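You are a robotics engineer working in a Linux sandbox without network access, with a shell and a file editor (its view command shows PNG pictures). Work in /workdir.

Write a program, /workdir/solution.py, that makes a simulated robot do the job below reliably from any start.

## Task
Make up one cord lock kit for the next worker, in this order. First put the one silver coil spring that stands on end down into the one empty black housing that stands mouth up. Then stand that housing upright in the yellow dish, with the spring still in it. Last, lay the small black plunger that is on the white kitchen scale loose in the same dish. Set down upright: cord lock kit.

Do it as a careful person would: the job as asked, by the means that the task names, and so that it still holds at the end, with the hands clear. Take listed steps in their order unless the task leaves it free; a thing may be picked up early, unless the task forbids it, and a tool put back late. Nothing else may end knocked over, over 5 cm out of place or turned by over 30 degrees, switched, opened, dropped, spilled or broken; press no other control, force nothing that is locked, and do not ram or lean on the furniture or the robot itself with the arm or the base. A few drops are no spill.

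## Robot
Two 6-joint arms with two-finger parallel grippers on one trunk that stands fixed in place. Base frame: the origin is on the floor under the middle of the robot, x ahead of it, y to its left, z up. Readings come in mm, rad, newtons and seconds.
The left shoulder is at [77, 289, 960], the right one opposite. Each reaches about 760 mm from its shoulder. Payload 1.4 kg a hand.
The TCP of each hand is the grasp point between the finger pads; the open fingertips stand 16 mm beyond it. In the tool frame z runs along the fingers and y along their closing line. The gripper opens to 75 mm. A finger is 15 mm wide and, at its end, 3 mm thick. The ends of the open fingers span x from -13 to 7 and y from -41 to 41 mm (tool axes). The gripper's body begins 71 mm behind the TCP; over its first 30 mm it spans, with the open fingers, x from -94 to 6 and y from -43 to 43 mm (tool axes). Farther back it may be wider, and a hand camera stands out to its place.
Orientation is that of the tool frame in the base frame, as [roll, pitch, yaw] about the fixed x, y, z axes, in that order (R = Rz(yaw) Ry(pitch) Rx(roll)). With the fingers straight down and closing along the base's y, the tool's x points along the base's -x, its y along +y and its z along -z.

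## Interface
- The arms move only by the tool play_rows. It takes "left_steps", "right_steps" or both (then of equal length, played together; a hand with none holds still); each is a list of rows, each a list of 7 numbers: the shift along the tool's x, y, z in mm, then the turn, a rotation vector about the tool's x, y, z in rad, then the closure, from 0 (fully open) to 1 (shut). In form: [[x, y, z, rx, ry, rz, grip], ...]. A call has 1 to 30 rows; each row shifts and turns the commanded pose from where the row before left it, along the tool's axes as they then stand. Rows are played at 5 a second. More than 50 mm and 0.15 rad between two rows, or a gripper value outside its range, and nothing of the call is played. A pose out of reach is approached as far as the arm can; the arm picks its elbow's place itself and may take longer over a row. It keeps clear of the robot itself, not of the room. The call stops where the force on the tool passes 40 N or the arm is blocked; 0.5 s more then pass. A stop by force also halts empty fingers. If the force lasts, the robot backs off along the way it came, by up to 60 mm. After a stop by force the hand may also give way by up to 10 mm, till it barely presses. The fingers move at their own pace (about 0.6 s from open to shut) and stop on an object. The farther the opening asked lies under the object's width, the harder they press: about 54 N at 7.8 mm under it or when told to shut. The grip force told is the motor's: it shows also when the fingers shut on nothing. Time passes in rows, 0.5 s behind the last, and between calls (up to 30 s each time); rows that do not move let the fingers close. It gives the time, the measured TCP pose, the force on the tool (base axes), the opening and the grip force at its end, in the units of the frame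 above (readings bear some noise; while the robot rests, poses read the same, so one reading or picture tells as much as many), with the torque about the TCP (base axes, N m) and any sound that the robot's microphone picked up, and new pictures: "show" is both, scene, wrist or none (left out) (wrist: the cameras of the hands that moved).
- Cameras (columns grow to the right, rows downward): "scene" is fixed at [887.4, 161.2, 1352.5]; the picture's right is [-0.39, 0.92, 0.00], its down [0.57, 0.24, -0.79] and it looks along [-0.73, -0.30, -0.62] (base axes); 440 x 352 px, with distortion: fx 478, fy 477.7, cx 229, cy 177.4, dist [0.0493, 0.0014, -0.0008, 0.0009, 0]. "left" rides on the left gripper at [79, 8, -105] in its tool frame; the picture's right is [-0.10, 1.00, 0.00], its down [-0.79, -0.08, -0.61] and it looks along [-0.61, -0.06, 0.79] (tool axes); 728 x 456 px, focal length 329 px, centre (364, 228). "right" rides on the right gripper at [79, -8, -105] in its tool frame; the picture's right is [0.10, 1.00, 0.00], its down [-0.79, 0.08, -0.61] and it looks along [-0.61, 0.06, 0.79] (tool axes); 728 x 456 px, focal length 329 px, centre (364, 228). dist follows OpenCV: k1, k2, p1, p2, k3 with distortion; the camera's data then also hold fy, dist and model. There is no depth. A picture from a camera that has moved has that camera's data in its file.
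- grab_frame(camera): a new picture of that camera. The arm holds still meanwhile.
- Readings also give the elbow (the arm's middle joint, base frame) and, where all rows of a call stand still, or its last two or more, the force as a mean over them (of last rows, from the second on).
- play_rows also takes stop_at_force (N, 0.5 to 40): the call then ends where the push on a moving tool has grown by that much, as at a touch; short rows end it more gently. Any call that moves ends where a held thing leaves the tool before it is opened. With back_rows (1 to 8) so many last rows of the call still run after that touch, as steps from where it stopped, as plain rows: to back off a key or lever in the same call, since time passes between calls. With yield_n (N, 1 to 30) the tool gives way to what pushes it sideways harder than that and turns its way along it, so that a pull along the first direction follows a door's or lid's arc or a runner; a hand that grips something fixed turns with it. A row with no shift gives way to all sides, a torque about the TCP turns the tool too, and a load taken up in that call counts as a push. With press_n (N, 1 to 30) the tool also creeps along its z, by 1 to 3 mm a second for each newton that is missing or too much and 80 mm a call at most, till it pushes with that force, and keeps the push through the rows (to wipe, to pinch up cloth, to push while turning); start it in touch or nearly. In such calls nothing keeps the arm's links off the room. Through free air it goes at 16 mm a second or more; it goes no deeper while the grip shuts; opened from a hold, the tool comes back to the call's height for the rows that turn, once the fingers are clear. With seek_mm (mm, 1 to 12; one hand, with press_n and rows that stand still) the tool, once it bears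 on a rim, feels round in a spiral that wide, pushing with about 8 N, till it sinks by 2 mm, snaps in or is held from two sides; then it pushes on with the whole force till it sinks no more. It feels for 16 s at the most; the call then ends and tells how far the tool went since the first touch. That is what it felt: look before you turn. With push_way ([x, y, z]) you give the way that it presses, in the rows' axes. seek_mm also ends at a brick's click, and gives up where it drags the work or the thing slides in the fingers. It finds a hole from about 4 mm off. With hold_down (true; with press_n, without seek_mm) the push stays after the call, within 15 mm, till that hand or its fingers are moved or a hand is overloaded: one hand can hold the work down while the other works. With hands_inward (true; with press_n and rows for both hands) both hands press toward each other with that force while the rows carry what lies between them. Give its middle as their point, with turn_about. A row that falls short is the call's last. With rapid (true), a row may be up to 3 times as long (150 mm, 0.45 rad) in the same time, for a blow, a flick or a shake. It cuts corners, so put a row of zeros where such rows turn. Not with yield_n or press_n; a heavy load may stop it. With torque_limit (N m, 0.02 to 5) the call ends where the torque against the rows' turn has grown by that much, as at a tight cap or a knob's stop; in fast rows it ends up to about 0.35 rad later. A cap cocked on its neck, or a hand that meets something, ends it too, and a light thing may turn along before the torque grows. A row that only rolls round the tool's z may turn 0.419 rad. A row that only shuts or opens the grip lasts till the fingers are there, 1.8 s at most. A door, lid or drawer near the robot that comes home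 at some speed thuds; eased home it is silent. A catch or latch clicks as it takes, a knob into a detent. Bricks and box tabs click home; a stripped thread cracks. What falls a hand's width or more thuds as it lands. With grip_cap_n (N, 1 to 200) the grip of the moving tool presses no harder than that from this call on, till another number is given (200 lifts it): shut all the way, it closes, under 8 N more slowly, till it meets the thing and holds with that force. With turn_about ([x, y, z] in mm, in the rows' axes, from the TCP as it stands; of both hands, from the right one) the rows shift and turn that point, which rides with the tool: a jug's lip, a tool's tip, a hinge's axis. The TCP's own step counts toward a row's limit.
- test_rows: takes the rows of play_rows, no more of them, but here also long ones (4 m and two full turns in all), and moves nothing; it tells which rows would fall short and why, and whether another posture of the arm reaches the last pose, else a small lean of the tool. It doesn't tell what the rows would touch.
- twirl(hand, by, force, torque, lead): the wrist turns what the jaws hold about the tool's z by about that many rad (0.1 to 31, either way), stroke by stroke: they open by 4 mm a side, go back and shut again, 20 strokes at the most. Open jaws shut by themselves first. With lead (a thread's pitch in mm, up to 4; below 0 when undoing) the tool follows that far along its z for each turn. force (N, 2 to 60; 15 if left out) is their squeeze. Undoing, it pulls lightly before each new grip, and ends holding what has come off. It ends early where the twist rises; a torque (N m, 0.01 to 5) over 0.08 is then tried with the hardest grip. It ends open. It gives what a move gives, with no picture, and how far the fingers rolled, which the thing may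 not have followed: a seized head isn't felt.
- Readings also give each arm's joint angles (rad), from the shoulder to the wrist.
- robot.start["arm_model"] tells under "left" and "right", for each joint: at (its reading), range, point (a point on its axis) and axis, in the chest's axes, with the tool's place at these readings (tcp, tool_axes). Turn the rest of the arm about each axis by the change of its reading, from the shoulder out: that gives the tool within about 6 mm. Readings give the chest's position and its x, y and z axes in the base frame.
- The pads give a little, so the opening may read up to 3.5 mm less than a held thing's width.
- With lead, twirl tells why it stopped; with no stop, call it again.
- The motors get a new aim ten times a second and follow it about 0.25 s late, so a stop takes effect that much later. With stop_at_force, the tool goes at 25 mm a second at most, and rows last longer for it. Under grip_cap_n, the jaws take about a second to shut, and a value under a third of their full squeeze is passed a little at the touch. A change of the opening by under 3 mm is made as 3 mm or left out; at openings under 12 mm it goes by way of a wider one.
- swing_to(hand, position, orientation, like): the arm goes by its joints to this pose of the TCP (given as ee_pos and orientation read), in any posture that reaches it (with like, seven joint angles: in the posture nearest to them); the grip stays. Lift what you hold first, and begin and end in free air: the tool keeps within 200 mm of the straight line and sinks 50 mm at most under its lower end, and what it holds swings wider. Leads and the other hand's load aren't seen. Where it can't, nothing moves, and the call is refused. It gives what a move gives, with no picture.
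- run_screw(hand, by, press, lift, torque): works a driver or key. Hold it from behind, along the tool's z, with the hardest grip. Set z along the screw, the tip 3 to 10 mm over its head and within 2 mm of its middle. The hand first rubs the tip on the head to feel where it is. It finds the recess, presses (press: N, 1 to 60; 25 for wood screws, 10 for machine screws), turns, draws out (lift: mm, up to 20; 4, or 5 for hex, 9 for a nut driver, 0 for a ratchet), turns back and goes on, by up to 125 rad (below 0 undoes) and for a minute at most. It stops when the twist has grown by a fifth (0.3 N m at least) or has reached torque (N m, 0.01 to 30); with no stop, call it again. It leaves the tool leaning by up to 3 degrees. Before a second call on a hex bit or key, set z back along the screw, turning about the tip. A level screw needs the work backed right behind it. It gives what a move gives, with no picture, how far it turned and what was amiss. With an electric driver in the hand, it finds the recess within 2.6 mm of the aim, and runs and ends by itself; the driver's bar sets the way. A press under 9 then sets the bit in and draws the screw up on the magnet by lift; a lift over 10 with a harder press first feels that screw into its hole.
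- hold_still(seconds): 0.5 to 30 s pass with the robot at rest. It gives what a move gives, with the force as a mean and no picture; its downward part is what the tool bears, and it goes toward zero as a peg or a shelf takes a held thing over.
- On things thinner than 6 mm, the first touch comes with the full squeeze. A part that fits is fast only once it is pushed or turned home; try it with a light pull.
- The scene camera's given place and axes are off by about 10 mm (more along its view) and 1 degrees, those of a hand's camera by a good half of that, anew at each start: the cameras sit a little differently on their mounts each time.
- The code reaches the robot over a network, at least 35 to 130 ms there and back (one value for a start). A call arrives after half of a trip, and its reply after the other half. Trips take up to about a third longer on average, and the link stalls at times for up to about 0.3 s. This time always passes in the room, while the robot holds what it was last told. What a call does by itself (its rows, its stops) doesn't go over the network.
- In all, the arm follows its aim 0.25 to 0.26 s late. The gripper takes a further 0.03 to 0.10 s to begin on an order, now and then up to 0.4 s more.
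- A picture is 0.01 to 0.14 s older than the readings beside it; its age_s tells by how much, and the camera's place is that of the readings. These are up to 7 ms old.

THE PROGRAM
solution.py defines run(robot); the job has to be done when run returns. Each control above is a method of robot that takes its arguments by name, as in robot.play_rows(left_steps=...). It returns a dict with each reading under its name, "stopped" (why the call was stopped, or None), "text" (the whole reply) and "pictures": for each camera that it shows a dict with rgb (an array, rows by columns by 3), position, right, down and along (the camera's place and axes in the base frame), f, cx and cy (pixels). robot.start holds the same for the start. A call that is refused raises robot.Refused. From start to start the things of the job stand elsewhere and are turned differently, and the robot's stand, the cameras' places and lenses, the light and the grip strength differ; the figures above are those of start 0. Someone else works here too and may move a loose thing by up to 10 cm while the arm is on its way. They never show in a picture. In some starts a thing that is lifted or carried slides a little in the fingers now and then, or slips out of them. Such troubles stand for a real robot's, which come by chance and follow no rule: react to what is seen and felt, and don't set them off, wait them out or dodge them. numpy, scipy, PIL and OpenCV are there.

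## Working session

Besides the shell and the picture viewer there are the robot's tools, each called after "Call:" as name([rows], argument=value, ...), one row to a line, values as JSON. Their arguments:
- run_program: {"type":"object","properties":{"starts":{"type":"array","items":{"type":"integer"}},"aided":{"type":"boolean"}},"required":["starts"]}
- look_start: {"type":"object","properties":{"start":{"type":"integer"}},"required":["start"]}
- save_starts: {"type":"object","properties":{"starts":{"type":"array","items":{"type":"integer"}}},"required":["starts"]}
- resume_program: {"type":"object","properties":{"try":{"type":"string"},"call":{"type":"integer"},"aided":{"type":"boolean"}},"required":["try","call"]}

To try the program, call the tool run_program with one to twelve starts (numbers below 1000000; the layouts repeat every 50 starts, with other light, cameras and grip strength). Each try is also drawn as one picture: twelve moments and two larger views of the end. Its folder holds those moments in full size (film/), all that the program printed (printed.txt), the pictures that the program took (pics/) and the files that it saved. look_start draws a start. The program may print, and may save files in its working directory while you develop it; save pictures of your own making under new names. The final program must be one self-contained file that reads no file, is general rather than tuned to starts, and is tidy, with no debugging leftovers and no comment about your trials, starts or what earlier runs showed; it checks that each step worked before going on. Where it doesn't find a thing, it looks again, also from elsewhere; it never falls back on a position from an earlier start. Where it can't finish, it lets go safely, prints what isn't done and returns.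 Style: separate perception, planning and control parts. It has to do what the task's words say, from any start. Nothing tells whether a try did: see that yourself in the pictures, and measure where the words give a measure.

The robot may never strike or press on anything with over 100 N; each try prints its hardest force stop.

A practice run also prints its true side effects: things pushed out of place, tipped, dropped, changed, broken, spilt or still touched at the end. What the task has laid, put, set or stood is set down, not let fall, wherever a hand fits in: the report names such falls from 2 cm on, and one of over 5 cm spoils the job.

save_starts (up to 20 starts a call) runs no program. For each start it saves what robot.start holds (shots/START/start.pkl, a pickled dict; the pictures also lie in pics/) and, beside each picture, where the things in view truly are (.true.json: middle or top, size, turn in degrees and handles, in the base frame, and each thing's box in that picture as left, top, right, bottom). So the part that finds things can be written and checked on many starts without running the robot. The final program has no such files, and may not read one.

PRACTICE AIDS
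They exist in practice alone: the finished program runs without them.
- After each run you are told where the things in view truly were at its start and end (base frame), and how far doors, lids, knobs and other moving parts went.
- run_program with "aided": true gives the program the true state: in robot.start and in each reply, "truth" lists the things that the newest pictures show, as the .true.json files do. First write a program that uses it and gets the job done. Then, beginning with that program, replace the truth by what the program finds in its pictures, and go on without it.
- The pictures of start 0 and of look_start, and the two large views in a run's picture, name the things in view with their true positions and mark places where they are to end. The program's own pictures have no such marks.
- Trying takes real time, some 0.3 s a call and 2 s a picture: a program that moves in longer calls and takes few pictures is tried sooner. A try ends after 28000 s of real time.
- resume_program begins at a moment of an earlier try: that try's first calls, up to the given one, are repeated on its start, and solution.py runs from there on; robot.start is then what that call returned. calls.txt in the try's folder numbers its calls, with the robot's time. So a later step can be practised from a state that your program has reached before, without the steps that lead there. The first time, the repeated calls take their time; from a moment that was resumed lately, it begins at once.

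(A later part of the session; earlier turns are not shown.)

```bash
cd /workdir; cat src/c_world.py src/e_arm.py
```

```text
# ---------------------------------------------------------------- perception: calibration

class Thing:
    """A thing for as long as it stays in one place; level is its foot's height over the table.

    Its pose is x, y, yaw and by how much higher its ground is for the hand that has felt it.
    """

    def __init__(self, name, place, yaw, level):
        self.name, self.pose, self.level = name, np.array([place[0], place[1], yaw, 0.0]), level
        self.seen, self.felt_by = 0, None


class World:
    """Fits the arms' errors and the things' places to all pictures together.

    An arm's errors are its joints' offsets, their sag under load, the shift and turn of the
    camera on its mount and how far bright things bleed in its pictures. Each picture also
    has the play that the joints had at that moment.
    """

    OFFSET, SAG, SHIFT, SPIN, BLEED = slice(0, 6), slice(6, 12), slice(12, 15), slice(15, 18), 18
    ARM_SPREAD = np.r_[[0.03] * 6, [1e-6, 0.002, 0.004, 0.02, 0.02, 1e-6], [5.0] * 3, [0.008] * 3, 0.5]
    PLAY_SPREAD = np.array([0.0025, 0.001, 0.001, 0.0015, 0.002, 0.002])
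    TABLE, TABLE_SPREAD, TOUCH_SPREAD = 750.0, 3.0, 0.2
    PIXEL_SPREAD = {"scale": 0.25, "dish": 1.0, "spring": 0.35, "housing": 0.2, "plunger": 0.5}

    def __init__(self, start):
        self.kinematics = {hand: Kinematics(start, hand) for hand in HANDS}
        self.errors = {hand: np.zeros(19) for hand in HANDS}
        self.mounts = {}
        for hand, kinematics in self.kinematics.items():
            p, R = kinematics.forward(kinematics.at)
            camera = View(start["pictures"][hand]).camera
            self.mounts[hand] = R.T @ (camera.p - p), R.T @ camera.R
        self.table = self.TABLE
        self.views, self.things, self.alarms = [], {}, 0

    def view(self, hand, reply, play=0.0):
        """The view that a reply holds, placed by the calibration so far."""
        view, kinematics = HandView(reply["pictures"][hand], hand, reply[hand + "_width"]), self.kinematics[hand]
        R = view.camera.R @ self.mounts[hand][1].T
        read = np.array(reply[hand + "_joint angles"])[Kinematics.JOINTS]
        view.joints = kinematics.inverse(view.camera.p - R @ self.mounts[hand][0], R, read, -0.1, -0.1)[0]
        view.torque, view.play = kinematics.gravity(view.joints), np.zeros(6) + play
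        self.place_view(view)
        view.mask_gripper(5 if any(v.finger_edges for v in self.views if v.hand == hand) else 20)
        return view

    def joint_errors(self, hand, torque):
        return self.errors[hand][self.OFFSET] + self.errors[hand][self.SAG] * torque

    def place_view(self, view):
        errors, (shift, axes) = self.errors[view.hand], self.mounts[view.hand]
        q = view.joints + self.joint_errors(view.hand, view.torque) + view.play
        p, R, joint_axes, joint_points = self.kinematics[view.hand].chain(q)
        shift, axes = shift + errors[self.SHIFT], turn(errors[self.SPIN]) @ axes
        view.tool = p, R
        view.tool_camera = Camera(shift, axes, view.f, view.centre)
        view.camera = Camera(p + R @ shift, R @ axes, view.f, view.centre)
        return joint_axes, joint_points

    def place(self, thing):
        return np.r_[thing.pose[:2], self.table + thing.level + thing.pose[3]]

    def support(self, place):
        """The name of what a small thing at a place rests on, and that one's height over the table."""
        dish, scale = self.things.get("dish"), self.things.get("scale")
        if dish and np.linalg.norm(place[:2] - dish.pose[:2]) < DISH_RADIUS - 12:
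            return "dish", DISH_FLOOR
        if scale and (np.abs((place[:2] - scale.pose[:2]) @ turn(scale.pose[2] * UP)[:2, :2]) < np.array(SCALE_SIZE) / 2).all():
            return "scale", SCALE_TOP
        return "table", 0.0

    def off_scale(self, place):
        return self.support(place)[0] != "scale"

    def dark_things(self):
        """Places of what could be taken for the plunger: the housing, and the key in any corner of the scale."""
        scale = self.things["scale"]
        places = list(self.place(scale) + plate(*2 * np.array(SCALE_KEY), SCALE_TOP)[::6] @ turn(scale.pose[2] * UP).T)
        if "housing" in self.things:
            places += [self.place(self.things["housing"]) + z * UP for z in (4, 12, 20)]
        return places

    def expect(self, name, place, yaw=0.0):
        """Take a thing to be at a place where it has not been seen yet."""
        last = self.things.get(name)
        thing = self.things[name] = Thing(name, place, yaw, 0.0 if name in ("scale", "dish") else self.support(place)[1])
        if last and last.felt_by and np.linalg.norm(place[:2] - last.pose[:2]) < 20:
            thing.pose[3], thing.felt_by = last.pose[3], last.felt_by

    def tolerance(self, view, thing, place):
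        """How far from its place a thing may show without having moved.

        That is more from afar and from a new posture, the more so the more often things have seemed to move.
        """
        if thing.name == "scale" and thing.seen < 2:
            return 80.0
        sight = view.camera.p - place
        known = [v.joints for v in self.views if v.hand == view.hand and thing in dict(v.sightings)]
        novelty = min((np.linalg.norm((view.joints - q)[:5]) for q in known), default=0.0)
        return (4 + 0.03 * np.linalg.norm(sight) + 4 * (1 + self.alarms) * novelty) / max(unit(sight)[2], 0.5)

    def note(self, view, name, edges):
        """Take in a sighting. One that is too far from the last place to be an error starts a new place."""
        if name in self.things and self.things[name].felt_by not in (None, view.hand):
            del self.things[name]
        thing = self.things.get(name)
        if (thing is None or not thing.seen
                or np.linalg.norm(edges.place[:2] - thing.pose[:2]) > self.tolerance(view, thing, edges.place)
                or name not in ("spring", "dish") and abs(wrap(edges.yaw - thing.pose[2], np.pi)) > 0.25):
            self.expect(name, edges.place, edges.yaw)
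            thing = self.things[name]
        if name in ("spring", "dish"):
            edges.points = edges.points @ turn(edges.yaw * UP).T
            thing.pose[2] = 0.0
        elif abs(wrap(edges.yaw - thing.pose[2])) > np.pi / 2:
            edges.points = edges.points * [-1, -1, 1]
        thing.seen += 1
        view.sightings.append((thing, edges))

    def equations(self, view, columns, size):
        """The view's weighted pixel errors, and their slopes by the unknowns and by its play."""
        joint_axes, joint_points = self.place_view(view)
        arm, bleed = columns[view.hand], self.errors[view.hand][self.BLEED]
        errors, slopes = [], []
        for thing, edges in [(None, edges) for edges in view.finger_edges] + view.sightings:
            J = np.zeros((len(edges.points), size + 6))
            own = J[:, arm:arm + 19]
            if thing is None:
                camera, R, X, spread = view.tool_camera, np.eye(3), edges.points, 0.15
            else:
                camera, R, spread = view.camera, view.tool[1], self.PIXEL_SPREAD[thing.name] * edges.roughness
                arms = edges.points @ turn(thing.pose[2] * UP).T
                X = self.place(thing) + arms
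            error = ((camera.project(X) - edges.seen) * edges.normals).sum(1)
            slope = camera.slope(X, edges.normals)
            own[:, self.SHIFT] = -slope @ R
            own[:, self.SPIN] = -np.cross(X - camera.p, slope) @ R
            if thing is not None:
                by_joint = -np.einsum("njk,nk->nj", np.cross(joint_axes, X[:, None] - joint_points), slope)
                own[:, self.OFFSET], own[:, self.SAG], J[:, size:] = by_joint, by_joint * view.torque, by_joint
                J[:, 0] = J[:, columns[thing] + 3] = slope[:, 2]
                J[:, columns[thing]:columns[thing] + 2] = slope[:, :2]
                if thing.name not in ("spring", "dish"):
                    J[:, columns[thing] + 2] = np.cross(arms, slope)[:, 2]
            if thing is None or thing.name == "scale":
                own[:, self.BLEED] = -1 if thing is None else 1
                error = error + bleed * own[:, self.BLEED]
            elif thing.name != "dish":
                error, J = error - error.mean(), J - J.mean(0)
            weight = 1 / (spread * np.sqrt(len(error) / 4)) / np.sqrt(1 + np.mean(error ** 2) / (4 * spread + 1) ** 2)
            errors.append(error * weight)
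            slopes.append(J * weight)
        if view.bears_beside:
            tip, J = lowest_tip(*view.tool, view.opening), np.zeros((1, size + 6))
            own, by_joint = J[:, arm:arm + 19], np.cross(joint_axes, tip - joint_points)[:, 2]
            own[:, self.OFFSET], own[:, self.SAG], J[:, size:] = by_joint, by_joint * view.torque, by_joint
            J[:, 0] = J[:, columns[view.bears_beside] + 3] = -1
            errors.append([(tip - self.place(view.bears_beside))[2] / self.TOUCH_SPREAD])
            slopes.append(J / self.TOUCH_SPREAD)
        return np.concatenate(errors), np.vstack(slopes)

    def adjust(self, view, rounds=3):
        """Add a view and fit everything anew."""
        if view.sightings or view.finger_edges or view.bears_beside:
            self.views.append(view)
        for earlier in self.views[:-1]:
            earlier.rgb = earlier.grey = earlier.clear = None
        things = list({thing: None for v in self.views for thing, _ in v.sightings})
        columns = {hand: 1 + 19 * k for k, hand in enumerate(HANDS)}
        columns.update({thing: 39 + 4 * k for k, thing in enumerate(things)})
        size = 39 + 4 * len(things)
        felt = [v.bears_beside for v in self.views]
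        spreads = [[1e3, 1e3, 3, 10 if thing in felt else 1e-3] for thing in things]
        firmness = 1 / np.concatenate([[self.TABLE_SPREAD], self.ARM_SPREAD, self.ARM_SPREAD, *spreads]) ** 2
        for _ in range(rounds):
            now = np.concatenate([[self.table - self.TABLE], *self.errors.values(), np.zeros(size - 39)])
            H, g, plays = np.diag(firmness), firmness * now, []
            for v in self.views:
                error, J = self.equations(v, columns, size)
                shared, own = J[:, :size], J[:, size:]
                inverse = np.linalg.inv(own.T @ own + np.diag(self.PLAY_SPREAD ** -2))
                link, pull = shared.T @ own, own.T @ error + v.play / self.PLAY_SPREAD ** 2
                H += shared.T @ shared - link @ inverse @ link.T
                g += shared.T @ error - link @ inverse @ pull
                plays.append((inverse, link, pull))
            step = -np.linalg.solve(H, g)
            self.table += step[0]
            for hand in HANDS:
                self.errors[hand] += step[columns[hand]:columns[hand] + 19]
            for thing in things:
                thing.pose += step[columns[thing]:columns[thing] + 4]
            for v, (inverse, link, pull) in zip(self.views, plays):
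                v.play -= inverse @ (pull + link.T @ step)
        self.place_view(view)


# ---------------------------------------------------------------- control: one arm

EMPTY = 3.0


class Arm:
    """Moves a hand to true poses, making up for the calibrated errors and the joints' friction."""

    FRICTION = np.array([0.003, 0.012, 0.007, 0.005, 0.005, 0.005])
    FINEST = np.array([0.0015, 0.0008, 0.001, 0.002, 0.004, 0.004])
    SHAKE = np.outer(np.linspace(1.5, 0.3, 24) * np.cos(np.arange(24) * 2 * np.pi / 3),
                     [0.005, 0.016, -0.016, 0.013, 0.007, 0.007])
    ALL, IN_PLANE, LAST = np.array([[1] * 6, [0, 1, 1, 1, 0, 0], [0] * 5 + [1]], bool)

    def __init__(self, robot, hand, world):
        self.robot, self.hand, self.world = robot, hand, world
        self.kinematics = world.kinematics[hand]
        self.bias, self.play, self.droop = np.zeros((3, 6))
        self.read(robot.start)
        self.way, self.settled = np.zeros((2, 6))
        self.take_aim()
        self.closure, self.held, self.stopped, self.barred = 0.0, None, False, []

    def take_aim(self):
        """Take the arm to be commanded to where it rests."""
        self.aim = self.joints + self.droop
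        self.command = self.kinematics.forward(self.aim)

    def regain(self):
        """After a stop, go up a little and find out anew where the arm is commanded to."""
        droop, self.stopped = self.droop, False
        self.shift(20 * UP, 5, settle=True, tolerance=np.inf)
        self.droop = droop
        self.take_aim()

    def read(self, reply):
        self.reply, self.opening = reply, reply[self.hand + "_width"]
        R = Rotation.from_euler("xyz", reply[self.hand + "_orientation"]).as_matrix()
        near = np.array(reply[self.hand + "_joint angles"])[Kinematics.JOINTS]
        p = np.array(reply[self.hand + "_ee_pos"], float)
        self.joints = self.kinematics.inverse(p, R, near, -0.1, -0.1)[0] + self.bias

    def error(self, joints):
        return self.world.joint_errors(self.hand, self.kinematics.gravity(joints)) + self.play

    def pose(self):
        return self.kinematics.forward(self.joints + self.error(self.joints))

    def foot(self):
        """Where the held thing's foot is."""
        p, R = self.pose()
        return p + R @ self.held.foot

    def tip(self):
        """Where the lowest corner of the fingertips is."""
        return lowest_tip(*self.pose(), self.opening)

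    def look(self):
        self.reply = {**self.reply, **self.robot.grab_frame(camera=self.hand)}
        view = self.world.view(self.hand, self.reply, self.play)
        self.bias = self.bias + 0.5 * (view.joints - self.joints)
        self.joints, self.play = view.joints, view.play
        return view

    def move(self, p, R, pace=35.0, settle=False, joints=ALL, tolerance=5.0):
        """Go straight to a pose with these joints, by pace mm a row; with settle, precisely."""
        start, axes = self.pose()
        spin = rotvec(axes.T @ R)
        count = int(np.ceil(max(np.linalg.norm(p - start) / pace, np.linalg.norm(spin) / 0.11, 1)))
        if np.linalg.norm(p - start) > 60:
            self.play = np.zeros(6)
        q, path = self.joints, []
        for share in np.arange(1, count + 1) / count:
            true, miss = self.kinematics.inverse(start + share * (p - start), axes @ turn(share * spin),
                                                 q + self.error(q), 0.08, 0.3)
            q = true - self.error(true)
            path.append(q)
        if miss > tolerance:
            raise Trouble(f"the {self.hand} hand can't reach {np.round(p)}")
        (self.settle if settle else self.follow)(path, joints)
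        dbg("  mv", self.hand[0], len(path), settle, "lag", (self.aim - self.joints) * 1e3, "miss", (self.pose()[0] - p) @ turn(self.kinematics.bearing(p) * UP))  #DBG

    def shift(self, by, pace=35.0, **options):
        p, R = self.pose()
        self.move(p + by, R, pace, **options)

    def carry(self, place, R, pace, settle=False):
        """Take the held thing's foot to a place."""
        self.move(place - R @ self.held.foot, R, pace, settle)

    def sidestep(self, by):
        """Move the fingertips along their closing line with the last joint alone, which is the finest."""
        lever = self.kinematics.jacobian(self.joints)[:3, 5] @ self.kinematics.forward(self.joints)[1][:, 1]
        self.settle([self.joints + self.LAST * by / lever], self.LAST)

    def follow(self, path, joints):
        """Play a path of joint readings. Each joint's aim leads it by its friction."""
        way, last, aims = self.way, self.joints, []
        for q in path:
            moves = np.abs(q - last) > self.FINEST
            way, last = np.where(moves, np.sign(q - last), way), np.where(moves, q, last)
            aims.append(last + self.droop + way * self.FRICTION)
        self.send(np.where(joints, aims, self.aim), rest=4)
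        self.way = np.where(joints, way, self.way)

    def settle(self, path, joints):
        """Play a path with a dying tremor, which leaves the joints in the middle of their friction's dead band."""
        aims = np.vstack([path, path[-1] + self.SHAKE, path[-1]]) + self.droop
        self.send(np.where(joints, aims, self.aim))
        self.way, self.settled = np.where(joints, 0.0, self.way), self.settled + joints
        self.droop = self.droop + joints * (self.aim - self.joints - self.droop) / np.minimum(self.settled + 0.5, 5)

    def send(self, aims, rest=1, **options):
        rows = []
        for aim in aims:
            shift, spin = self.step_to(aim)
            parts = 1 + int(max(np.linalg.norm(shift) / 46, np.linalg.norm(spin) / 0.14, np.abs(aim - self.aim).max() / 0.15))
            rows += [self.row_to(q) for q in np.linspace(self.aim, aim, parts + 1)[1:]]
            self.aim = aim
        rows += [[0.0] * 6 + [self.closure]] * rest
        for end in range((len(rows) - 1) % 30 + 1, len(rows) + 1, 30):
            self.read(self.robot.play_rows(**{self.hand + "_steps": rows[max(end - 30, 0):end]}, **options))
            if self.reply["stopped"] or "out of reach" in self.reply["text"]:
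                self.take_aim()
                self.stopped = True
                raise Trouble(f"the {self.hand} arm was stopped: {self.reply['stopped'] or 'out of reach'}")
        if self.held and self.opening < EMPTY:
            raise Trouble(f"the {self.held.name} is not in the hand")

    def step_to(self, q):
        (p, R), (to, axes) = self.command, self.kinematics.forward(q)
        return R.T @ (to - p), rotvec(R.T @ axes)

    def row_to(self, q):
        """The next row, in round figures that the robot follows exactly."""
        (p, R), (shift, spin) = self.command, self.step_to(q)
        shift, spin = np.round(shift, 1), np.radians(np.round(np.degrees(spin), 2))
        self.command = p + R @ shift, R @ turn(spin)
        return [*map(float, shift), *map(float, spin), self.closure]

    def spread(self, opening):
        """Set empty fingers to an opening with the next move."""
        if not self.held:
            self.closure = 1 - opening / 75

    def open(self, opening):
        self.held = None
        self.spread(opening)
        self.send([self.aim])

    def grip(self, force):
        self.closure = 1.0
        self.send([self.aim] * 2, grip_cap_n=force)

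    def rise(self, height):
        """Go straight up till the fingertips are that high over the table."""
        missing = self.world.table + height - self.tip()[2]
        if missing > 6:
            self.shift(missing * UP, 20, tolerance=np.inf)

    def travel(self, p, R, height=58.0):
        """Go to a pose, passing at least that high over the table."""
        self.rise(height)
        lack = self.world.table + height - (p + TIP * R[:, 2])[2]
        if lack > 6:
            self.move(p + lack * UP, R, tolerance=np.inf)
        self.move(p, R)

    def visit(self, pose, height=58.0):
        """Go to a pose for a picture, unless there is none or it has failed before; tells whether it went."""
        if pose is None or any(np.linalg.norm(pose[0] - p) < 30 for p in self.barred):
            return False
        try:
            self.travel(*pose, height)
        except Trouble:
            if self.stopped or not self.held:
                self.barred.append(pose[0])
            raise
        return True

    def park(self):
        side = np.sign(self.kinematics.shoulder[1])
        self.travel(np.r_[self.kinematics.shoulder[:2] + [220, side * 90], self.world.table + 240], tool_axes(side * 0.3), 100)
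```

```bash
cd /workdir; cat src/a_geom.py src/d_plan.py
```

```text
import cv2
import numpy as np
from scipy.ndimage import map_coordinates
from scipy.spatial.transform import Rotation

UP = np.array([0.0, 0.0, 1.0])
HANDS = ("right", "left")
TIP, CAMERA = 16.0, np.array([79.0, 0.0, -105.0])


def unit(v):
    return v / np.linalg.norm(v, axis=-1, keepdims=True)


def turn(rotvec):
    return cv2.Rodrigues(np.asarray(rotvec, float))[0]


def rotvec(R):
    return Rotation.from_matrix(R).as_rotvec()


def wrap(angle, period=2 * np.pi):
    return (angle + period / 2) % period - period / 2


def heading(yaw):
    return np.array([np.cos(yaw), np.sin(yaw), 0.0])


def tool_axes(yaw, pitch=0.0):
    """Fingers down, leaning forward by pitch toward the heading yaw; they close level."""
    return turn(yaw * UP) @ turn([0, -pitch, 0]) @ np.diag([-1.0, 1.0, -1.0])


class Kinematics:
    """The six moving joints of one arm."""

    JOINTS = [0, 1, 3, 4, 5, 6]
    STRAIGHT_ELBOW = 0.24
    LINK_KG = (0.0, 1.4, 1.0, 0.45, 0.4, 0.7)

    def __init__(self, start, hand):
        model = start["arm_model"][hand]
        self.at, self.range, self.point, axis = (
            np.array(model[key], float)[self.JOINTS] for key in ("at", "range", "point", "axis"))
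        self.axis = unit(axis)
        self.tcp = np.array(model["tcp"], float)
        self.axes = Rotation.from_matrix(np.array(model["tool_axes"]).T).as_matrix()
        self.chest = np.array(start["chest position"], float)
        self.shoulder = self.chest + self.point[0]

    def chain(self, q):
        """The tool's pose, and each joint's axis and place."""
        R, t, axes, points = np.eye(3), self.chest, [], []
        for axis, point, change in zip(self.axis, self.point, q - self.at):
            axes.append(R @ axis)
            points.append(R @ point + t)
            R = R @ turn(axis * change)
            t = points[-1] - R @ point
        return R @ self.tcp + t, R @ self.axes, np.array(axes), np.array(points)

    def forward(self, q):
        return self.chain(q)[:2]

    def jacobian(self, q):
        p, _, axes, points = self.chain(q)
        return np.vstack([np.cross(axes, p - points).T, axes.T])

    def gravity(self, q):
        """Rough torque of the arm's own weight at each joint, in N m."""
        p, _, axes, points = self.chain(q)
        middles = (points + np.vstack([points[1:], p])) / 2
        weights = -9.81e-3 * np.array(self.LINK_KG)[:, None] * UP
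        return np.array([axes[j] @ np.cross(middles[j:] - points[j], weights[j:]).sum(0)
                         for j in range(6)])

    def inverse(self, p, R, q, margin=0.0, bend=0.0):
        """Joints nearest to the pose within the limits, and by how many mm they miss it."""
        low, high = self.range[:, 0] + margin, self.range[:, 1] - margin
        low[2] = self.STRAIGHT_ELBOW + bend
        weight = np.array([1, 1, 1, 150, 150, 150.0])
        q = np.clip(q, low, high)
        for _ in range(60):
            here, axes = self.forward(q)
            miss = np.r_[p - here, rotvec(R @ axes.T)] * weight
            J = self.jacobian(q) * weight[:, None]
            push = J.T @ miss
            J[:, ((q <= low) & (push < 0)) | ((q >= high) & (push > 0))] = 0
            step = np.linalg.solve(J.T @ J + 4 * np.eye(6), J.T @ miss)
            if np.abs(step).max() < 1e-6:
                break
            q = np.clip(q + step * min(1, 0.3 / np.abs(step).max()), low, high)
        return q, np.linalg.norm(miss)

    def bearing(self, p):
        """The heading from the shoulder to a point."""
        return np.arctan2(p[1] - self.shoulder[1], p[0] - self.shoulder[0])

    def distance(self, p):
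        return np.hypot(p[0] - self.shoulder[0], p[1] - self.shoulder[1])

    def posture(self, p, R, margin=0.1, bend=0.35):
        """Joints for the pose with room to spare, or None."""
        first = self.at[0] + self.axis[0, 2] * wrap(self.bearing(p) - self.bearing(self.chest + self.point[2]))
        q, miss = self.inverse(p, R, np.array([first, 0.6, 1.4, 0.8, 1.57, 0.0]), margin, bend)
        return q if miss < 0.2 and self.clears_body(p, R) else None

    def clears_body(self, p, R):
        """Whether the hand keeps off the arm's own column and the robot's stand."""
        tip, camera = p + TIP * R[:, 2], p + R @ CAMERA
        return self.distance(camera) > 100 and (tip[0] > 230 or tip[2] > 870) and (camera[0] > 207 or camera[2] > 870)


# ---------------------------------------------------------------- planning

class Trouble(Exception):
    """A step that could not be done."""


CARRY_HEIGHT, OVER_RIM, OVER_ALL = 45.0, 54.0, 215.0
UPRIGHT_REACH, LONGEST_PULL, SPRING_HOLD = 450.0, 41.0, 9.5
PITCHES = np.radians(np.arange(0, 49, 3))
WIDTHS = {"spring": 5.0, "housing": 11.0, "plunger": 10.0}
WAYS = {"spring": [(swing, 18.0) for swing in np.radians([0, 25, -25, 50, -50, 75, -75, 100, -100])],
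        "housing": [(0.0, 25.0)], "plunger": [(0.0, 23.0)]}
ALONG_MOUTH = [(np.pi / 2, 26.0)]


def box(x, y, z):
    return np.array(np.meshgrid(x, y, z)).reshape(3, -1).T


def hand_points(opening):
    """Points on the fingers, the gripper's body and the camera, in the tool frame."""
    depths = np.array([16, 11, 6, 1, -4, -12, -20, -32, -45, -68])
    thick = np.interp(-depths, [-16, 4, 45, 68], [3, 6.5, 27, 31])
    back = np.interp(-depths, [-16, 4, 68], [-5, -23, -70])
    one = np.vstack([np.c_[6 + (back - 6) * k, thick * j, depths] for k, j in ((0, 0), (0, 1), (0.5, 0.8), (1, 0), (1, 0.5))])
    return np.vstack([finger(one, -1, opening), finger(one, 1, opening),
                      box([6, -44, -94], [-43, 0, 43], [-71, -101]), CAMERA + box([-12, 12], [-22, 0, 22], [-14, 8])])


def clearance(world, points, names):
    """How near the points come to these things, in mm."""
    nearest = 100.0
    for thing in (world.things[name] for name in names if name in world.things):
        x, y, z = ((points - world.place(thing)) @ turn(thing.pose[2] * UP)).T
        if thing.name == "dish":
            radius = np.hypot(x, y)
            inner = ((z - DISH_FLOOR) * 23 - (radius - 32) * 30) / np.hypot(23, 30)
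            gap = np.where((radius < 55) & (z < DISH_RIM), inner,
                           np.hypot(np.maximum(np.abs(radius - 57.5) - 2.5, 0), np.maximum(z - DISH_RIM, 0)))
        else:
            half, top = {"scale": (np.array(SCALE_SIZE) / 2, SCALE_TOP), "spring": ((3, 3), SPRING_LENGTH),
                         "housing": ((9.5, 6), HOUSING_TOP), "plunger": ((10, 6), PLUNGER_HEIGHT)}[thing.name]
            gap = np.linalg.norm(np.maximum([np.abs(x) - half[0], np.abs(y) - half[1], z - top], 0), axis=0)
        nearest = min(nearest, gap.min())
    return nearest


class Grasp:
    """A hand's hold on a thing: the hand's axes, and the place of the thing's foot in the tool frame."""

    def __init__(self, hand, name, yaw, pitch, opening):
        self.hand, self.name, self.yaw, self.pitch, self.opening = hand, name, yaw, pitch, opening
        lean = np.sin(pitch)
        point, height = {
            "spring": ([0.5 + 5 * lean, 0.0, TIP], SPRING_HOLD + (5.5 - 5 * lean) * lean),
            "housing": ([0.0, 0.0, 9.0], 16.0),
            "plunger": ([0.5 + 4 * lean, 0.0, 13.5], 0.6 + 2.5 * np.cos(pitch) + (5.5 - 4 * lean) * lean),
        }[name]
        self.axes = self.turned(yaw)
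        self.foot = point - height * self.axes[2]

    def turned(self, yaw):
        return tool_axes(yaw, self.pitch)

    def pose(self, foot, R=None):
        R = self.axes if R is None else R
        return foot - R @ self.foot, R

    def room(self, world, foot, R=None, names=None, opening=None):
        """The hand's clearance from the other things with the held one's foot at a place."""
        p, R = self.pose(foot, R)
        names = names or set(world.things) - {self.name, world.support(foot)[0]}
        return clearance(world, p + hand_points(opening or self.opening) @ R.T, names)

    def reaches(self, world, foot, R=None):
        p, R = self.pose(foot, R)
        lift = max(world.table + CARRY_HEIGHT + 5 - foot[2], 30)
        bend = np.interp(np.arccos(min(-R[2, 2], 1)), PITCHES[[-5, -1]], [0.6, 0.35])
        return all(world.kinematics[self.hand].posture(p + z * UP, R, bend=bend) is not None for z in (0.0, lift))


def facing(yaw, bearing):
    """The two headings along an axis, the one nearer to the bearing first."""
    near = bearing + wrap(yaw - bearing, np.pi)
    return near, near - np.sign(near - bearing) * np.pi


def nearest_hands(world, *places):
    return sorted(HANDS, key=lambda hand: max(world.kinematics[hand].distance(p) for p in places))


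def look_pose(world, hand, target, distance, swing=0.0, pitch=0.0, roll=0.0, lead=0.0, least_height=50.0):
    """A pose from which the camera sees target about that far beyond the fingertips.

    With lead (rad) the target shows that far clear of the fingers.
    """
    kinematics = world.kinematics[hand]
    camera = world.mounts[hand][0] + world.errors[hand][World.SHIFT]
    sight = turn([0, lead, 0]) @ unit(np.array([6.0, 0, TIP]) - camera)
    for more in np.radians(np.arange(0, 61, 4)):
        for farther in (0, 40, 80):
            for yaw in kinematics.bearing(target) + swing * np.array([1, 0.5]):
                R = tool_axes(yaw, pitch + more) @ turn([roll, 0, 0])
                p = target - R @ (camera + sight * (141 + distance + farther))
                low = (p + hand_points(75) @ R.T)[:, 2].min()
                if pitch + more < 0.8 and low > world.table + least_height and kinematics.posture(p, R) is not None:
                    return p, R
    return None


def holds(world, hands, name, least_room=3.0, ways=None):
    """The holds on a thing that are in reach and clear of the others, the steepest first.

    Each way is a turn from the thing's own axis and the opening that it needs.
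    """
    thing = world.things[name]
    foot = world.place(thing)
    for pitch in PITCHES:
        for hand in hands:
            bearing = world.kinematics[hand].bearing(foot)
            for swing, opening in ways or WAYS[name]:
                for yaw in [bearing + swing] if name == "spring" else facing(thing.pose[2] + swing, bearing):
                    grasp = Grasp(hand, name, yaw, pitch, opening)
                    room = min(grasp.room(world, foot, opening=width) for width in (opening, WIDTHS[name]))
                    if abs(yaw - bearing) < 1.9 and room > least_room and grasp.reaches(world, foot):
                        yield grasp


def off_line(world, hand):
    """By how much the housing's long side is turned from the line to that hand's shoulder."""
    housing = world.things["housing"]
    return wrap(housing.pose[2] - world.kinematics[hand].bearing(housing.pose), np.pi)


def work_spots(world, hand):
    """Places round the housing, nearest first, where that hand has room to work with its fingers straight down."""
    spots = world.place(world.things["housing"]) + np.vstack([ring(radius, 0, 24) for radius in range(30, 256, 15)])
    return [spot for spot in spots if spot[0] > 300 and 300 < world.kinematics[hand].distance(spot) < UPRIGHT_REACH - 20
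            and clearance(world, spot[None], ["spring", "scale", "dish"]) > 45]


def plan_turn(world, holders, name, hand, spot):
    """A hold with which a thing can be put on a spot in line with that hand's arm, and the holder's axes there."""
    for holder in holders:
        for grasp in holds(world, [holder], name):
            yaw = facing(world.kinematics[hand].bearing(spot), world.kinematics[holder].bearing(spot))[0]
            if all(grasp.room(world, spot, R) > 2 and grasp.reaches(world, spot, R)
                   for R in map(grasp.turned, np.linspace(yaw, grasp.yaw, 4))):
                return grasp, grasp.turned(yaw)
    return None


def plan_spring(world, hand):
    """A hold on the spring that also reaches the housing's mouth."""
    mouth = world.place(world.things["housing"]) + HOUSING_TOP * UP
    for least_room in (6.0, 1.5):
        for grasp in holds(world, [hand], "spring", least_room):
            if grasp.reaches(world, mouth - 10 * UP, grasp.turned(world.kinematics[hand].bearing(mouth))):
                return grasp
    return None


def along_housing(world, hand):
    """The heading of the housing's long side that points away from that hand's shoulder."""
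    return world.kinematics[hand].bearing(world.things["housing"].pose) + off_line(world, hand)


def dish_floor(world):
    return world.place(world.things["dish"]) + DISH_FLOOR * UP


def housing_spot(world, grasp):
    """Where in the dish the housing is stood, to one side, and the hand's axes there."""
    bearing = world.kinematics[grasp.hand].bearing(dish_floor(world))
    return dish_floor(world) + turn(bearing * UP) @ [-4 - 14 * np.sin(grasp.pitch), -14.0, 0], grasp.turned(bearing)


def serves_dish(world, hand, pitch):
    grasp = Grasp(hand, "housing", 0.0, pitch, 0.0)
    return grasp.reaches(world, *housing_spot(world, grasp))


def plan_housing(world, hands):
    """A hold on the housing with which it can be stood in the dish."""
    return next((grasp for grasp in holds(world, hands, "housing")
                 if grasp.reaches(world, *housing_spot(world, grasp))), None)


def plunger_spot(world, grasp):
    """The place in the dish, farthest from all, where a held plunger is laid and the hand's axes there, or None."""
    floor = dish_floor(world)
    bearing, opening = world.kinematics[grasp.hand].bearing(floor), grasp.opening - 6
    pitches = [pitch for pitch in PITCHES[PITCHES >= grasp.pitch]
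               if grasp.reaches(world, floor - 22 * heading(bearing), tool_axes(bearing, pitch))]
    for lift in (1.0, 8.0):
        for pitch in pitches[:5]:
            height, options = lift + PLUNGER_LENGTH / 2 * np.sin(pitch - grasp.pitch), []
            for spot in floor + np.vstack([ring(radius, height, count) for radius, count in ((22, 24), (18, 16), (14, 8))]):
                for swing in np.radians([0, 20, -20]):
                    R = tool_axes(bearing + swing, pitch)
                    room = min(grasp.room(world, spot, R, ["housing"], opening) - 3,
                               grasp.room(world, spot + 3 * UP, R, ["dish", "scale"], opening) + 2,
                               clearance(world, spot + ring(10.0, 3, 12), ["housing"]) - 3)
                    options.append((room - abs(swing), spot, R))
            for room, spot, R in sorted(options, key=lambda option: -option[0]):
                if room > (5 if lift < 2 and pitch < pitches[:5][-1] else 2) and grasp.reaches(world, spot, R):
                    return spot, R
    return None


def plan_plunger(world, hands, flattest):
    """A hold on the plunger, leaning no more than that, with which it can be laid in the dish."""
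    grasps = (next(holds(world, [hand], "plunger"), None) for hand in hands)
    return next((grasp for grasp in grasps if grasp and grasp.pitch <= flattest and plunger_spot(world, grasp)), None)


def nearer_spot(world, hand):
    """A place for the plunger that is nearer to that hand, on what it lies on."""
    place = world.place(world.things["plunger"])
    way = -heading(world.kinematics[hand].bearing(place))
    steps = [step for step in (40, 20) if world.support(place + (step + 25) * way) == world.support(place)]
    return place + max(steps, default=0) * way


def plan_pull(world, longest):
    """A hand, its pose astride the dish's near rim, and a short pull that brings the dish nearer."""
    dish = world.place(world.things["dish"])
    body = dish + np.vstack([SHAPES["dish"], ring(54.0, SCALE_TOP)])
    others, options = set(world.things) - {"dish"}, []
    for hand in HANDS:
        kinematics = world.kinematics[hand]
        bearing = kinematics.bearing(dish)
        toward_scale = np.sign(np.cross(heading(bearing), world.place(world.things["scale"]) - dish)[2])
        for pitch in PITCHES:
            R = tool_axes(bearing, pitch) @ turn([0, 0, -toward_scale * np.pi / 2])
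            p = dish + DISH_RIM * UP - (DISH_RADIUS - 2) * heading(bearing) - 6 * R[:, 2]
            if kinematics.posture(p, R) is None or clearance(world, p + hand_points(30) @ R.T, others) < 4:
                continue
            for way in bearing + np.radians(np.arange(120, 241, 15)):
                for length in longest * np.array([1, 0.75, 0.5]):
                    if min(clearance(world, body + k * length * heading(way), others) for k in (0.5, 1)) > 5:
                        options.append((kinematics.distance(dish + length * heading(way)), hand, p, R, length * heading(way)))
            break
    return min(options, key=lambda option: option[0])[1:] if options else None
```

```bash
cd /workdir; cat src/b_see.py; cat dev_tail.py build.py ed.py
```

```text
# ---------------------------------------------------------------- perception: shapes

def ring(radius, z, count=32):
    angles = np.arange(count) * 2 * np.pi / count
    return np.c_[radius * np.cos(angles), radius * np.sin(angles), np.full(count, float(z))]


def plate(length, width, z, corner=0.0):
    """The edge of a level rectangle, its length along x, with round corners."""
    arc = ring(1.0, 0.0, 24) @ turn([0, 0, np.pi / 24]).T
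    return arc * corner + np.sign(arc) * [length / 2 - corner, width / 2 - corner, 0] + z * UP


SCALE_SIZE, SCALE_TOP, SCALE_KEY = (220.0, 170.0), 18.0, (86.0, 55.0)
DISH_RADIUS, DISH_RIM, DISH_FLOOR = 60.0, 37.0, 7.0
SPRING_WIDTH, SPRING_LENGTH = 6.0, 17.0
HOUSING_TOP, MOUTH_SIZE = 24.0, (11.0, 7.0)
PLUNGER_LENGTH, PLUNGER_WIDTH, PLUNGER_HEIGHT = 16.0, 11.0, 6.0

SHAPES = {
    "scale": np.vstack([plate(*SCALE_SIZE, z, 20.0) for z in (17.6, 12.3)]),
    "dish": np.vstack([ring(59.2, 36.3, 48), ring(50.3, 14.0, 48), ring(34.0, 0.0, 48)]),
    "spring": np.vstack([ring(SPRING_WIDTH / 2, z, 16) for z in (0.3, SPRING_LENGTH - 0.3)]),
    "housing": plate(*MOUTH_SIZE, HOUSING_TOP),
    "plunger": np.vstack([plate(PLUNGER_LENGTH, PLUNGER_WIDTH, z, 1.0) for z in (0.2, PLUNGER_HEIGHT - 0.2)]
                         + [[[PLUNGER_LENGTH / 2 + 3, y, z] for y in (-1.5, 1.5) for z in (1.5, 4.5)]]),
}
HOUSING_BODY = np.vstack([plate(11.5, 10.0, 0.0, 2.5), plate(18.0, 11.5, 6.3, 3.5),
                          plate(17.5, 11.4, 19.3, 3.5), plate(13.6, 9.9, HOUSING_TOP, 2.4)])
# One finger in the tool frame; y counts outward from its pad.
FINGER_END = np.array([[6.0, 0.15, 16], [6.0, 2.83, 16], [-4.9, 0.15, 16],
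                       [6.3, 6.2, -4], [6.3, 0.15, -4], [-22.4, 0.15, -4]])
FINGER_ROOT = np.array([[6.0, 31, -68], [6.0, 27, -45], [6.0, 0, -68], [-52.0, 0, -68]])


def finger(points, side, opening):
    return (points + [0, opening / 2, 0]) * [1, side, 1]


def lowest_tip(p, R, opening):
    corners = p + np.vstack([finger(FINGER_END[:3], side, opening) for side in (-1, 1)]) @ R.T
    return corners[corners[:, 2].argmin()]


# ---------------------------------------------------------------- perception: pictures

class Camera:
    def __init__(self, p, R, f, centre):
        self.p, self.R, self.f, self.centre = p, R, f, centre

    def project(self, X):
        c = (X - self.p) @ self.R
        return self.centre + self.f * c[..., :2] / np.maximum(c[..., 2:], 1e-3)

    def ray(self, uv):
        xy = (np.asarray(uv) - self.centre) / self.f
        return unit(np.concatenate([xy, np.ones_like(xy[..., :1])], -1) @ self.R.T)

    def on_level(self, uv, z):
        ray = self.ray(uv)
        return self.p + ray * (z - self.p[2]) / np.minimum(ray[..., 2:], -1e-3)

    def pixels_per_mm(self, X):
        return self.f / max((X - self.p) @ self.R[:, 2], 1e-3)

    def slope(self, X, normals):
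        """How far each point's image moves along its normal per mm that the point moves."""
        c = (X - self.p) @ self.R
        along = -(normals * c[:, :2]).sum(1) / c[:, 2]
        return (np.c_[normals, along] * self.f / c[:, 2:]) @ self.R.T


def sample(image, uv, outside=np.nan):
    """Image values at pixel coordinates, in which the first pixel's middle is (0.5, 0.5)."""
    return map_coordinates(image, [uv[..., 1] - 0.5, uv[..., 0] - 0.5], np.float32, order=1, cval=outside)


def blur(image, sigma):
    return cv2.GaussianBlur(image, (0, 0), sigma)


def disc(radius):
    size = 2 * int(round(radius)) + 1
    return cv2.getStructuringElement(cv2.MORPH_ELLIPSE, (size, size))


def fill_hull(mask, uv, value=1):
    hull = cv2.convexHull(np.clip(uv, -2000, 2000).astype(np.float32))
    cv2.fillConvexPoly(mask, np.round((hull - 0.5) * 16).astype(np.int32), value, shift=4)


def outline(camera, points, count):
    """Points spread along the outline of a convex body, and its outward normals in the picture."""
    corners = points[cv2.convexHull(camera.project(points).astype(np.float32), returnPoints=False)[:, 0]]
    following = np.roll(corners, -1, 0)
    sides = camera.project(following) - camera.project(corners)
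    lengths = np.linalg.norm(sides, axis=1)
    ends = np.cumsum(lengths)
    places = (np.arange(count) + 0.5) * ends[-1] / count
    k = np.searchsorted(ends, places)
    back = ((ends[k] - places) / lengths[k])[:, None]
    return following[k] + (corners[k] - following[k]) * back, unit(sides[k] @ [[0, -1], [1, 0]])


def snap(image, uv, normals, reach):
    """Where the image falls outward by the largest share near each point, and the size of that fall."""
    steps = np.arange(-reach - 2, reach + 2.01, 0.25)
    lines = uv[:, None] + normals[:, None] * steps[:, None]
    across = (normals @ [[0, 1], [-1, 0]])[:, None] * 0.7
    profile = sum(sample(image, lines + k * across) for k in (-1, 0, 1)) / 3
    fall = np.nan_to_num(profile[:, :-4] - profile[:, 4:])
    steps = steps[2:-2]
    share = fall / (np.nan_to_num(profile[:, 2:-2]) + 15) * (np.abs(steps) <= reach)
    near = np.abs(steps - steps[share.argmax(1)][:, None]) <= 1.0
    peak = (fall * near).argmax(1)
    height = fall[np.arange(len(uv)), peak]
    weight = (np.abs(steps - steps[peak][:, None]) <= 1.25) * (np.clip(fall - 0.4 * height[:, None], 0, None) + 1e-9)
    return uv + normals * ((weight @ steps) / weight.sum(1))[:, None], height * np.isfinite(profile).all(1)


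class Edges:
    """Points of a body's outline (in its own frame), and where a picture shows them."""

    def __init__(self, points, seen, normals, share, place, axes):
        self.points, self.seen, self.normals = points, seen, normals
        self.share, self.place, self.axes = share, place, axes
        self.roughness = 1.0

    @property
    def yaw(self):
        return np.arctan2(self.axes[1, 0], self.axes[0, 0])


def trace(camera, image, clear, shape, place, axes, freedom, reaches, contrast, count=48, keep=None, halo=0.0):
    """Move a convex shape until its outline lies on the image's edges; it is brighter inside.

    freedom is the expected shift (mm) and turn (rad); halo is how many pixels the shape spreads in the image.
    """
    freedom, moved, swell = np.r_[freedom, 0.7], np.zeros(7), halo
    for reach in reaches:
        world, normals = outline(camera, place + shape @ axes.T, count)
        points = (world - place) @ axes
        wanted = np.ones(count, bool) if keep is None else keep(points)
        seen, fall = snap(image, camera.project(world) + swell * normals, normals, reach)
        wanted &= sample(clear, camera.project(world), 0) > 0.5
        good = wanted & (fall > contrast) & (sample(clear, seen, 0) > 0.5)
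        if good.sum() < 6:
            return None
        points, seen, normals = points[good], seen[good], normals[good]
        for _ in range(4):
            world = place + points @ axes.T
            error = ((camera.project(world) - seen) * normals).sum(1) + swell
            slope = camera.slope(world, normals)
            J = np.c_[slope, np.cross(world - place, slope), np.ones(len(slope))] * freedom
            weight = 1 / (1 + (error / (0.25 * reach)) ** 2) / (0.3 * reach) ** 2
            step = -np.linalg.solve(J.T @ (J * weight[:, None]) + np.eye(7), J.T @ (weight * error) + moved)
            moved += step
            step *= freedom
            place, axes, swell = place + step[:3], turn(step[3:6]) @ axes, swell + step[6]
    good = np.abs(error) < max(1.0, reach / 2)
    if good.sum() < 6:
        return None
    return Edges(points[good], (seen - halo * normals)[good], normals[good], good.sum() / wanted.sum(), place, axes)


class View:
    """One picture with its camera, and the part of it that the gripper leaves clear."""

    def __init__(self, picture):
        self.rgb = np.asarray(picture["rgb"], np.float32)
        self.f, self.centre = picture["f"], np.array([picture["cx"], picture["cy"]], float)
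        if picture.get("dist") is not None:
            lens = np.array([[self.f, 0, self.centre[0]], [0, picture["fy"], self.centre[1]], [0, 0, 1]])
            self.rgb = cv2.undistort(self.rgb, lens, np.array(picture["dist"], float))
        axes = np.array([picture["right"], picture["down"], picture["along"]], float).T
        self.camera = Camera(np.array(picture["position"], float), Rotation.from_matrix(axes).as_matrix(),
                             self.f, self.centre)
        self.grey = self.rgb.mean(2)
        self.clear = np.ones_like(self.grey)

    def yellowness(self):
        red, green, blue = cv2.split(blur(self.rgb, 0.6))
        return (np.minimum(red, green) - blue - 0.6 * np.abs(red - green)) / (red + 40)

    def plan(self, middle, half, step):
        """A square grid on the level of middle, its rows along x, and the grid's pixels."""
        ticks = np.arange(-half, half + step / 2, step)
        grid = middle + np.stack(np.meshgrid(ticks, ticks, [0.0], indexing="ij"), -1)[:, :, 0]
        return grid, self.camera.project(grid)

    def shows(self, X, margin=0):
        """Whether a point and margin pixels around it are in the picture and clear of the gripper."""
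        around = self.camera.project(X) + margin * ring(1.0, 0, 8)[:, :2]
        return bool((sample(self.clear, around, 0) > 0.5).all())


class HandView(View):
    """A picture of a hand's camera, with the arm's state and what was found in it."""

    def __init__(self, picture, hand, opening):
        super().__init__(picture)
        self.hand, self.opening = hand, opening
        self.joints = self.torque = self.tool = self.tool_camera = None
        self.play = np.zeros(6)
        self.sightings, self.finger_edges, self.bears_beside = [], [], None

    def mask_gripper(self, margin):
        mask = np.zeros(self.grey.shape, np.uint8)
        for side in (-1, 1):
            for part in (FINGER_END, np.vstack([FINGER_END[3:], FINGER_ROOT])):
                fill_hull(mask, self.tool_camera.project(finger(part, side, self.opening)))
        mask[int(self.tool_camera.project(FINGER_ROOT[2])[1]) - 8:] = 1
        self.clear = 1 - cv2.dilate(mask, disc(margin)).astype(np.float32)


def inside_plate(size, corner, yaw, half, step):
    """For each cell of a plan grid, its depth in mm inside a turned rounded rectangle."""
    ticks = np.arange(-half, half + step / 2, step)
    cells = np.stack(np.meshgrid(ticks, ticks, indexing="ij"), -1) @ turn(yaw * UP)[:2, :2]
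    beyond = np.abs(cells) - np.array(size) / 2 + corner
    return corner - np.linalg.norm(np.maximum(beyond, 0), axis=-1) - np.minimum(beyond.max(-1), 0)


# ---------------------------------------------------------------- perception: the things

SLIDE = (20, 20, 1e-6, 1e-6, 1e-6, 1e-6)
SLIDE_AND_TURN = (20, 20, 1e-6, 1e-6, 1e-6, 0.3)
LOOSE = (30, 30, 15, 0.06, 0.06, 0.15)


def find_fingers(view, within):
    """The outlines of the fingers' ends where they stand against something white."""
    camera, found = view.tool_camera, []
    ground = cv2.dilate(view.grey, disc(6))
    lit = (ground > 0.6 * np.percentile(view.grey, 97)).astype(np.float32)
    shade = view.grey / (ground + 1)
    white = np.where(lit > 0, shade, 0.3).astype(np.float32)
    for side in (-1, 1):
        shape = finger(FINGER_END, side, view.opening)
        column, row = camera.project(shape[0]).astype(int)
        mask = np.zeros(white.shape, np.uint8)
        fill_hull(mask, camera.project(shape))
        part = np.s_[row - 6:row + 20, column - 20:column + 21]
        inner, outer = mask[part], (cv2.dilate(mask, disc(4)) - mask)[part]
        scores = cv2.matchTemplate(white[row - 6 - within:row + 20 + within, column - 20 - within:column + 21 + within],
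                                   (outer / outer.sum() - inner / inner.sum()).astype(np.float32), cv2.TM_CCORR)
        _, score, _, best = cv2.minMaxLoc(scores)
        if score < 0.35:
            continue
        shift = camera.R[:, :2] @ (np.array(best) - within) / camera.pixels_per_mm(shape[0])
        edges = trace(camera, 400 - 100 * shade, cv2.erode(lit, disc(2)), shape, shift, np.eye(3),
                      (3, 3, 3, 0.01, 0.01, 0.01), (3, 2, 2), 12, 140, lambda points: points[:, 2] > 2)
        if edges is not None and edges.share > 0.85 and len(edges.points) >= 35:
            found.append(edges)
    return found


def locate_scale(view, table, guess=None):
    """Roughly where a white rounded rectangle of the scale's size lies: a score, and its place and yaw or None."""
    middle, half, yaws = np.array([500.0, 0.0]), 500, np.arange(0, np.pi, np.pi / 36)
    if guess is not None:
        middle, half, yaws = guess[:2], 260, [guess[2]]
    grid, uv = view.plan(np.r_[middle, table + SCALE_TOP], half, 5)
    known = sample(view.clear, uv, 0) > 0.5
    values = sample(view.rgb.min(2), uv, 0)
    if known.sum() < 500:
        return 0.0, None
    level = (np.percentile(values[known], 20) + np.percentile(values[known], 98)) / 2
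    signs = (np.where(values > level, 1, -1) * known).astype(np.float32)
    best = (0.3, None)
    for yaw in yaws:
        depth = inside_plate(SCALE_SIZE, 20, yaw, 170, 5)
        inner, outer = (cv2.filter2D(signs, -1, (part / part.sum()).astype(np.float32), borderType=cv2.BORDER_CONSTANT)
                        for part in (depth > 0, (depth <= 0) & (depth > -25)))
        score = inner - np.maximum(outer + 0.6, 0)
        k = np.unravel_index(score.argmax(), score.shape)
        if score[k] > best[0]:
            best = (score[k], np.r_[grid[k][:2], yaw])
    return best


def along_scale_side(points):
    return (np.abs(points[:, :2]) < np.array(SCALE_SIZE) / 2 - 25).any(1)


def trace_scale(view, table, pose):
    """The scale's outline, from a rough place and yaw."""
    white = view.rgb.min(2)
    place, axes = np.r_[pose[:2], table], turn(pose[2] * UP)
    unmarked = cv2.morphologyEx(white, cv2.MORPH_CLOSE, disc(8))
    for image, reaches, keep in ((unmarked, (24, 16, 10, 8), None), (white, (8, 6, 3, 2, 2), along_scale_side)):
        edges = trace(view.camera, image, view.clear, SHAPES["scale"], place, axes, LOOSE, reaches, 8, 170, keep)
        if edges is None:
            return None
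        place, axes = edges.place, edges.axes
    return edges if edges.share > 0.88 and len(edges.points) >= 40 else None


def find_scale(view, table, pose):
    edges = trace_scale(view, table, pose)
    if edges is None:
        pose = locate_scale(view, table, pose)[1]
        edges = None if pose is None else trace_scale(view, table, pose)
    return edges


def find_dish(view, table, guess=None):
    """The outline of the dish: near a guessed place, or else round one of the yellow blobs."""
    yellow, places = view.yellowness(), [] if guess is None else [guess]
    mask = cv2.morphologyEx(((yellow > 0.2) & (view.clear > 0.5)).astype(np.uint8), cv2.MORPH_OPEN, disc(2))
    _, _, stats, middles = cv2.connectedComponentsWithStats(mask)
    for k in 1 + np.argsort(-stats[1:, cv2.CC_STAT_AREA])[:3]:
        place = view.camera.on_level(middles[k], table + 25) - 25 * UP
        if stats[k, cv2.CC_STAT_AREA] > 0.3 * (DISH_RADIUS * view.camera.pixels_per_mm(place)) ** 2 > 60:
            places.append(place)
    for place in places:
        size = min(DISH_RADIUS * view.camera.pixels_per_mm(place), 160)
        edges = trace(view.camera, 100 + 100 * np.clip(yellow, -0.05, 0.3), view.clear, SHAPES["dish"], place, np.eye(3),
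                      (30, 30, 4, 0.01, 0.01, 1e-6), (0.5 * size, 0.3 * size, 12, 6, 4, 4), 4, 90,
                      lambda points: points[:, 2] > 10, 1.8)
        if edges is not None and edges.share > 0.65 and len(edges.points) >= 27:
            return edges
    return None


import pickle, traceback
np.set_printoptions(suppress=True, linewidth=250, precision=1, floatmode="fixed", legacy="1.25")
_LINES, _REC = [], []
def dbg(*a):
    _LINES.append("[%d] " % len(_REC) + " ".join("%.2f" % x if isinstance(x, float) else str(x) for x in a))
def tru(arm):
    T = {t["name"]: t for t in arm.reply.get("truth", [])}
    out = []
    for n, k in (("yellow dish", "D"), ("coil spring", "S"), ("cord lock housing with spring", "H"), ("cord lock plunger", "P")):
        if n in T: out.append("%s%s y%s t%s" % (k, np.array(T[n].get("centre", T[n].get("top"))), T[n].get("yaw"), T[n].get("tilt")))
    if out: dbg("    truth", *out)
class _Rec:
    def __init__(s, robot):
        s.robot, s.start, s.Refused = robot, robot.start, robot.Refused
    def __getattr__(s, name):
        def call(**kw):
            r = getattr(s.robot, name)(**kw)
            c = dict(r); c["pictures"] = {k: dict(p, rgb=cv2.imencode(".png", p["rgb"])[1]) for k, p in (r.get("pictures") or {}).items()}
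            _REC.append((name, kw, c))
            return r
        return call
_main = run
def run(robot):
    try:
        _main(_Rec(robot))
    except Exception:
        print(traceback.format_exc()[-900:])
    open("dbg.txt", "w").write("\n".join(_LINES) + "\n")
    pickle.dump((robot.start, _REC), open("rec.pkl", "wb"))
import sys,re
src=''.join(open(f'/workdir/src/{f}.py').read() for f in ('a_geom','b_see','b2_things','c_world','d_plan','e_arm','f_job'))
if 'final' in sys.argv: src=''.join(l for l in src.splitlines(True) if '#DBG' not in l and 'view.dbg' not in l)
else: src+=open('/workdir/dev_tail.py').read()
open('/workdir/solution.py','w').write(src)
def sub(f,a,b,n=1):
    f='/workdir/src/'+f+'.py';s=open(f).read(); assert a in s,(f,a); open(f,'w').write(s.replace(a,b,n))
def cut(f,a,b,new):
    f='/workdir/src/'+f+'.py';s=open(f).read(); i=s.index(a); j=s.index(b,i+1) if b else len(s); open(f,'w').write(s[:i]+new+s[j:])
```

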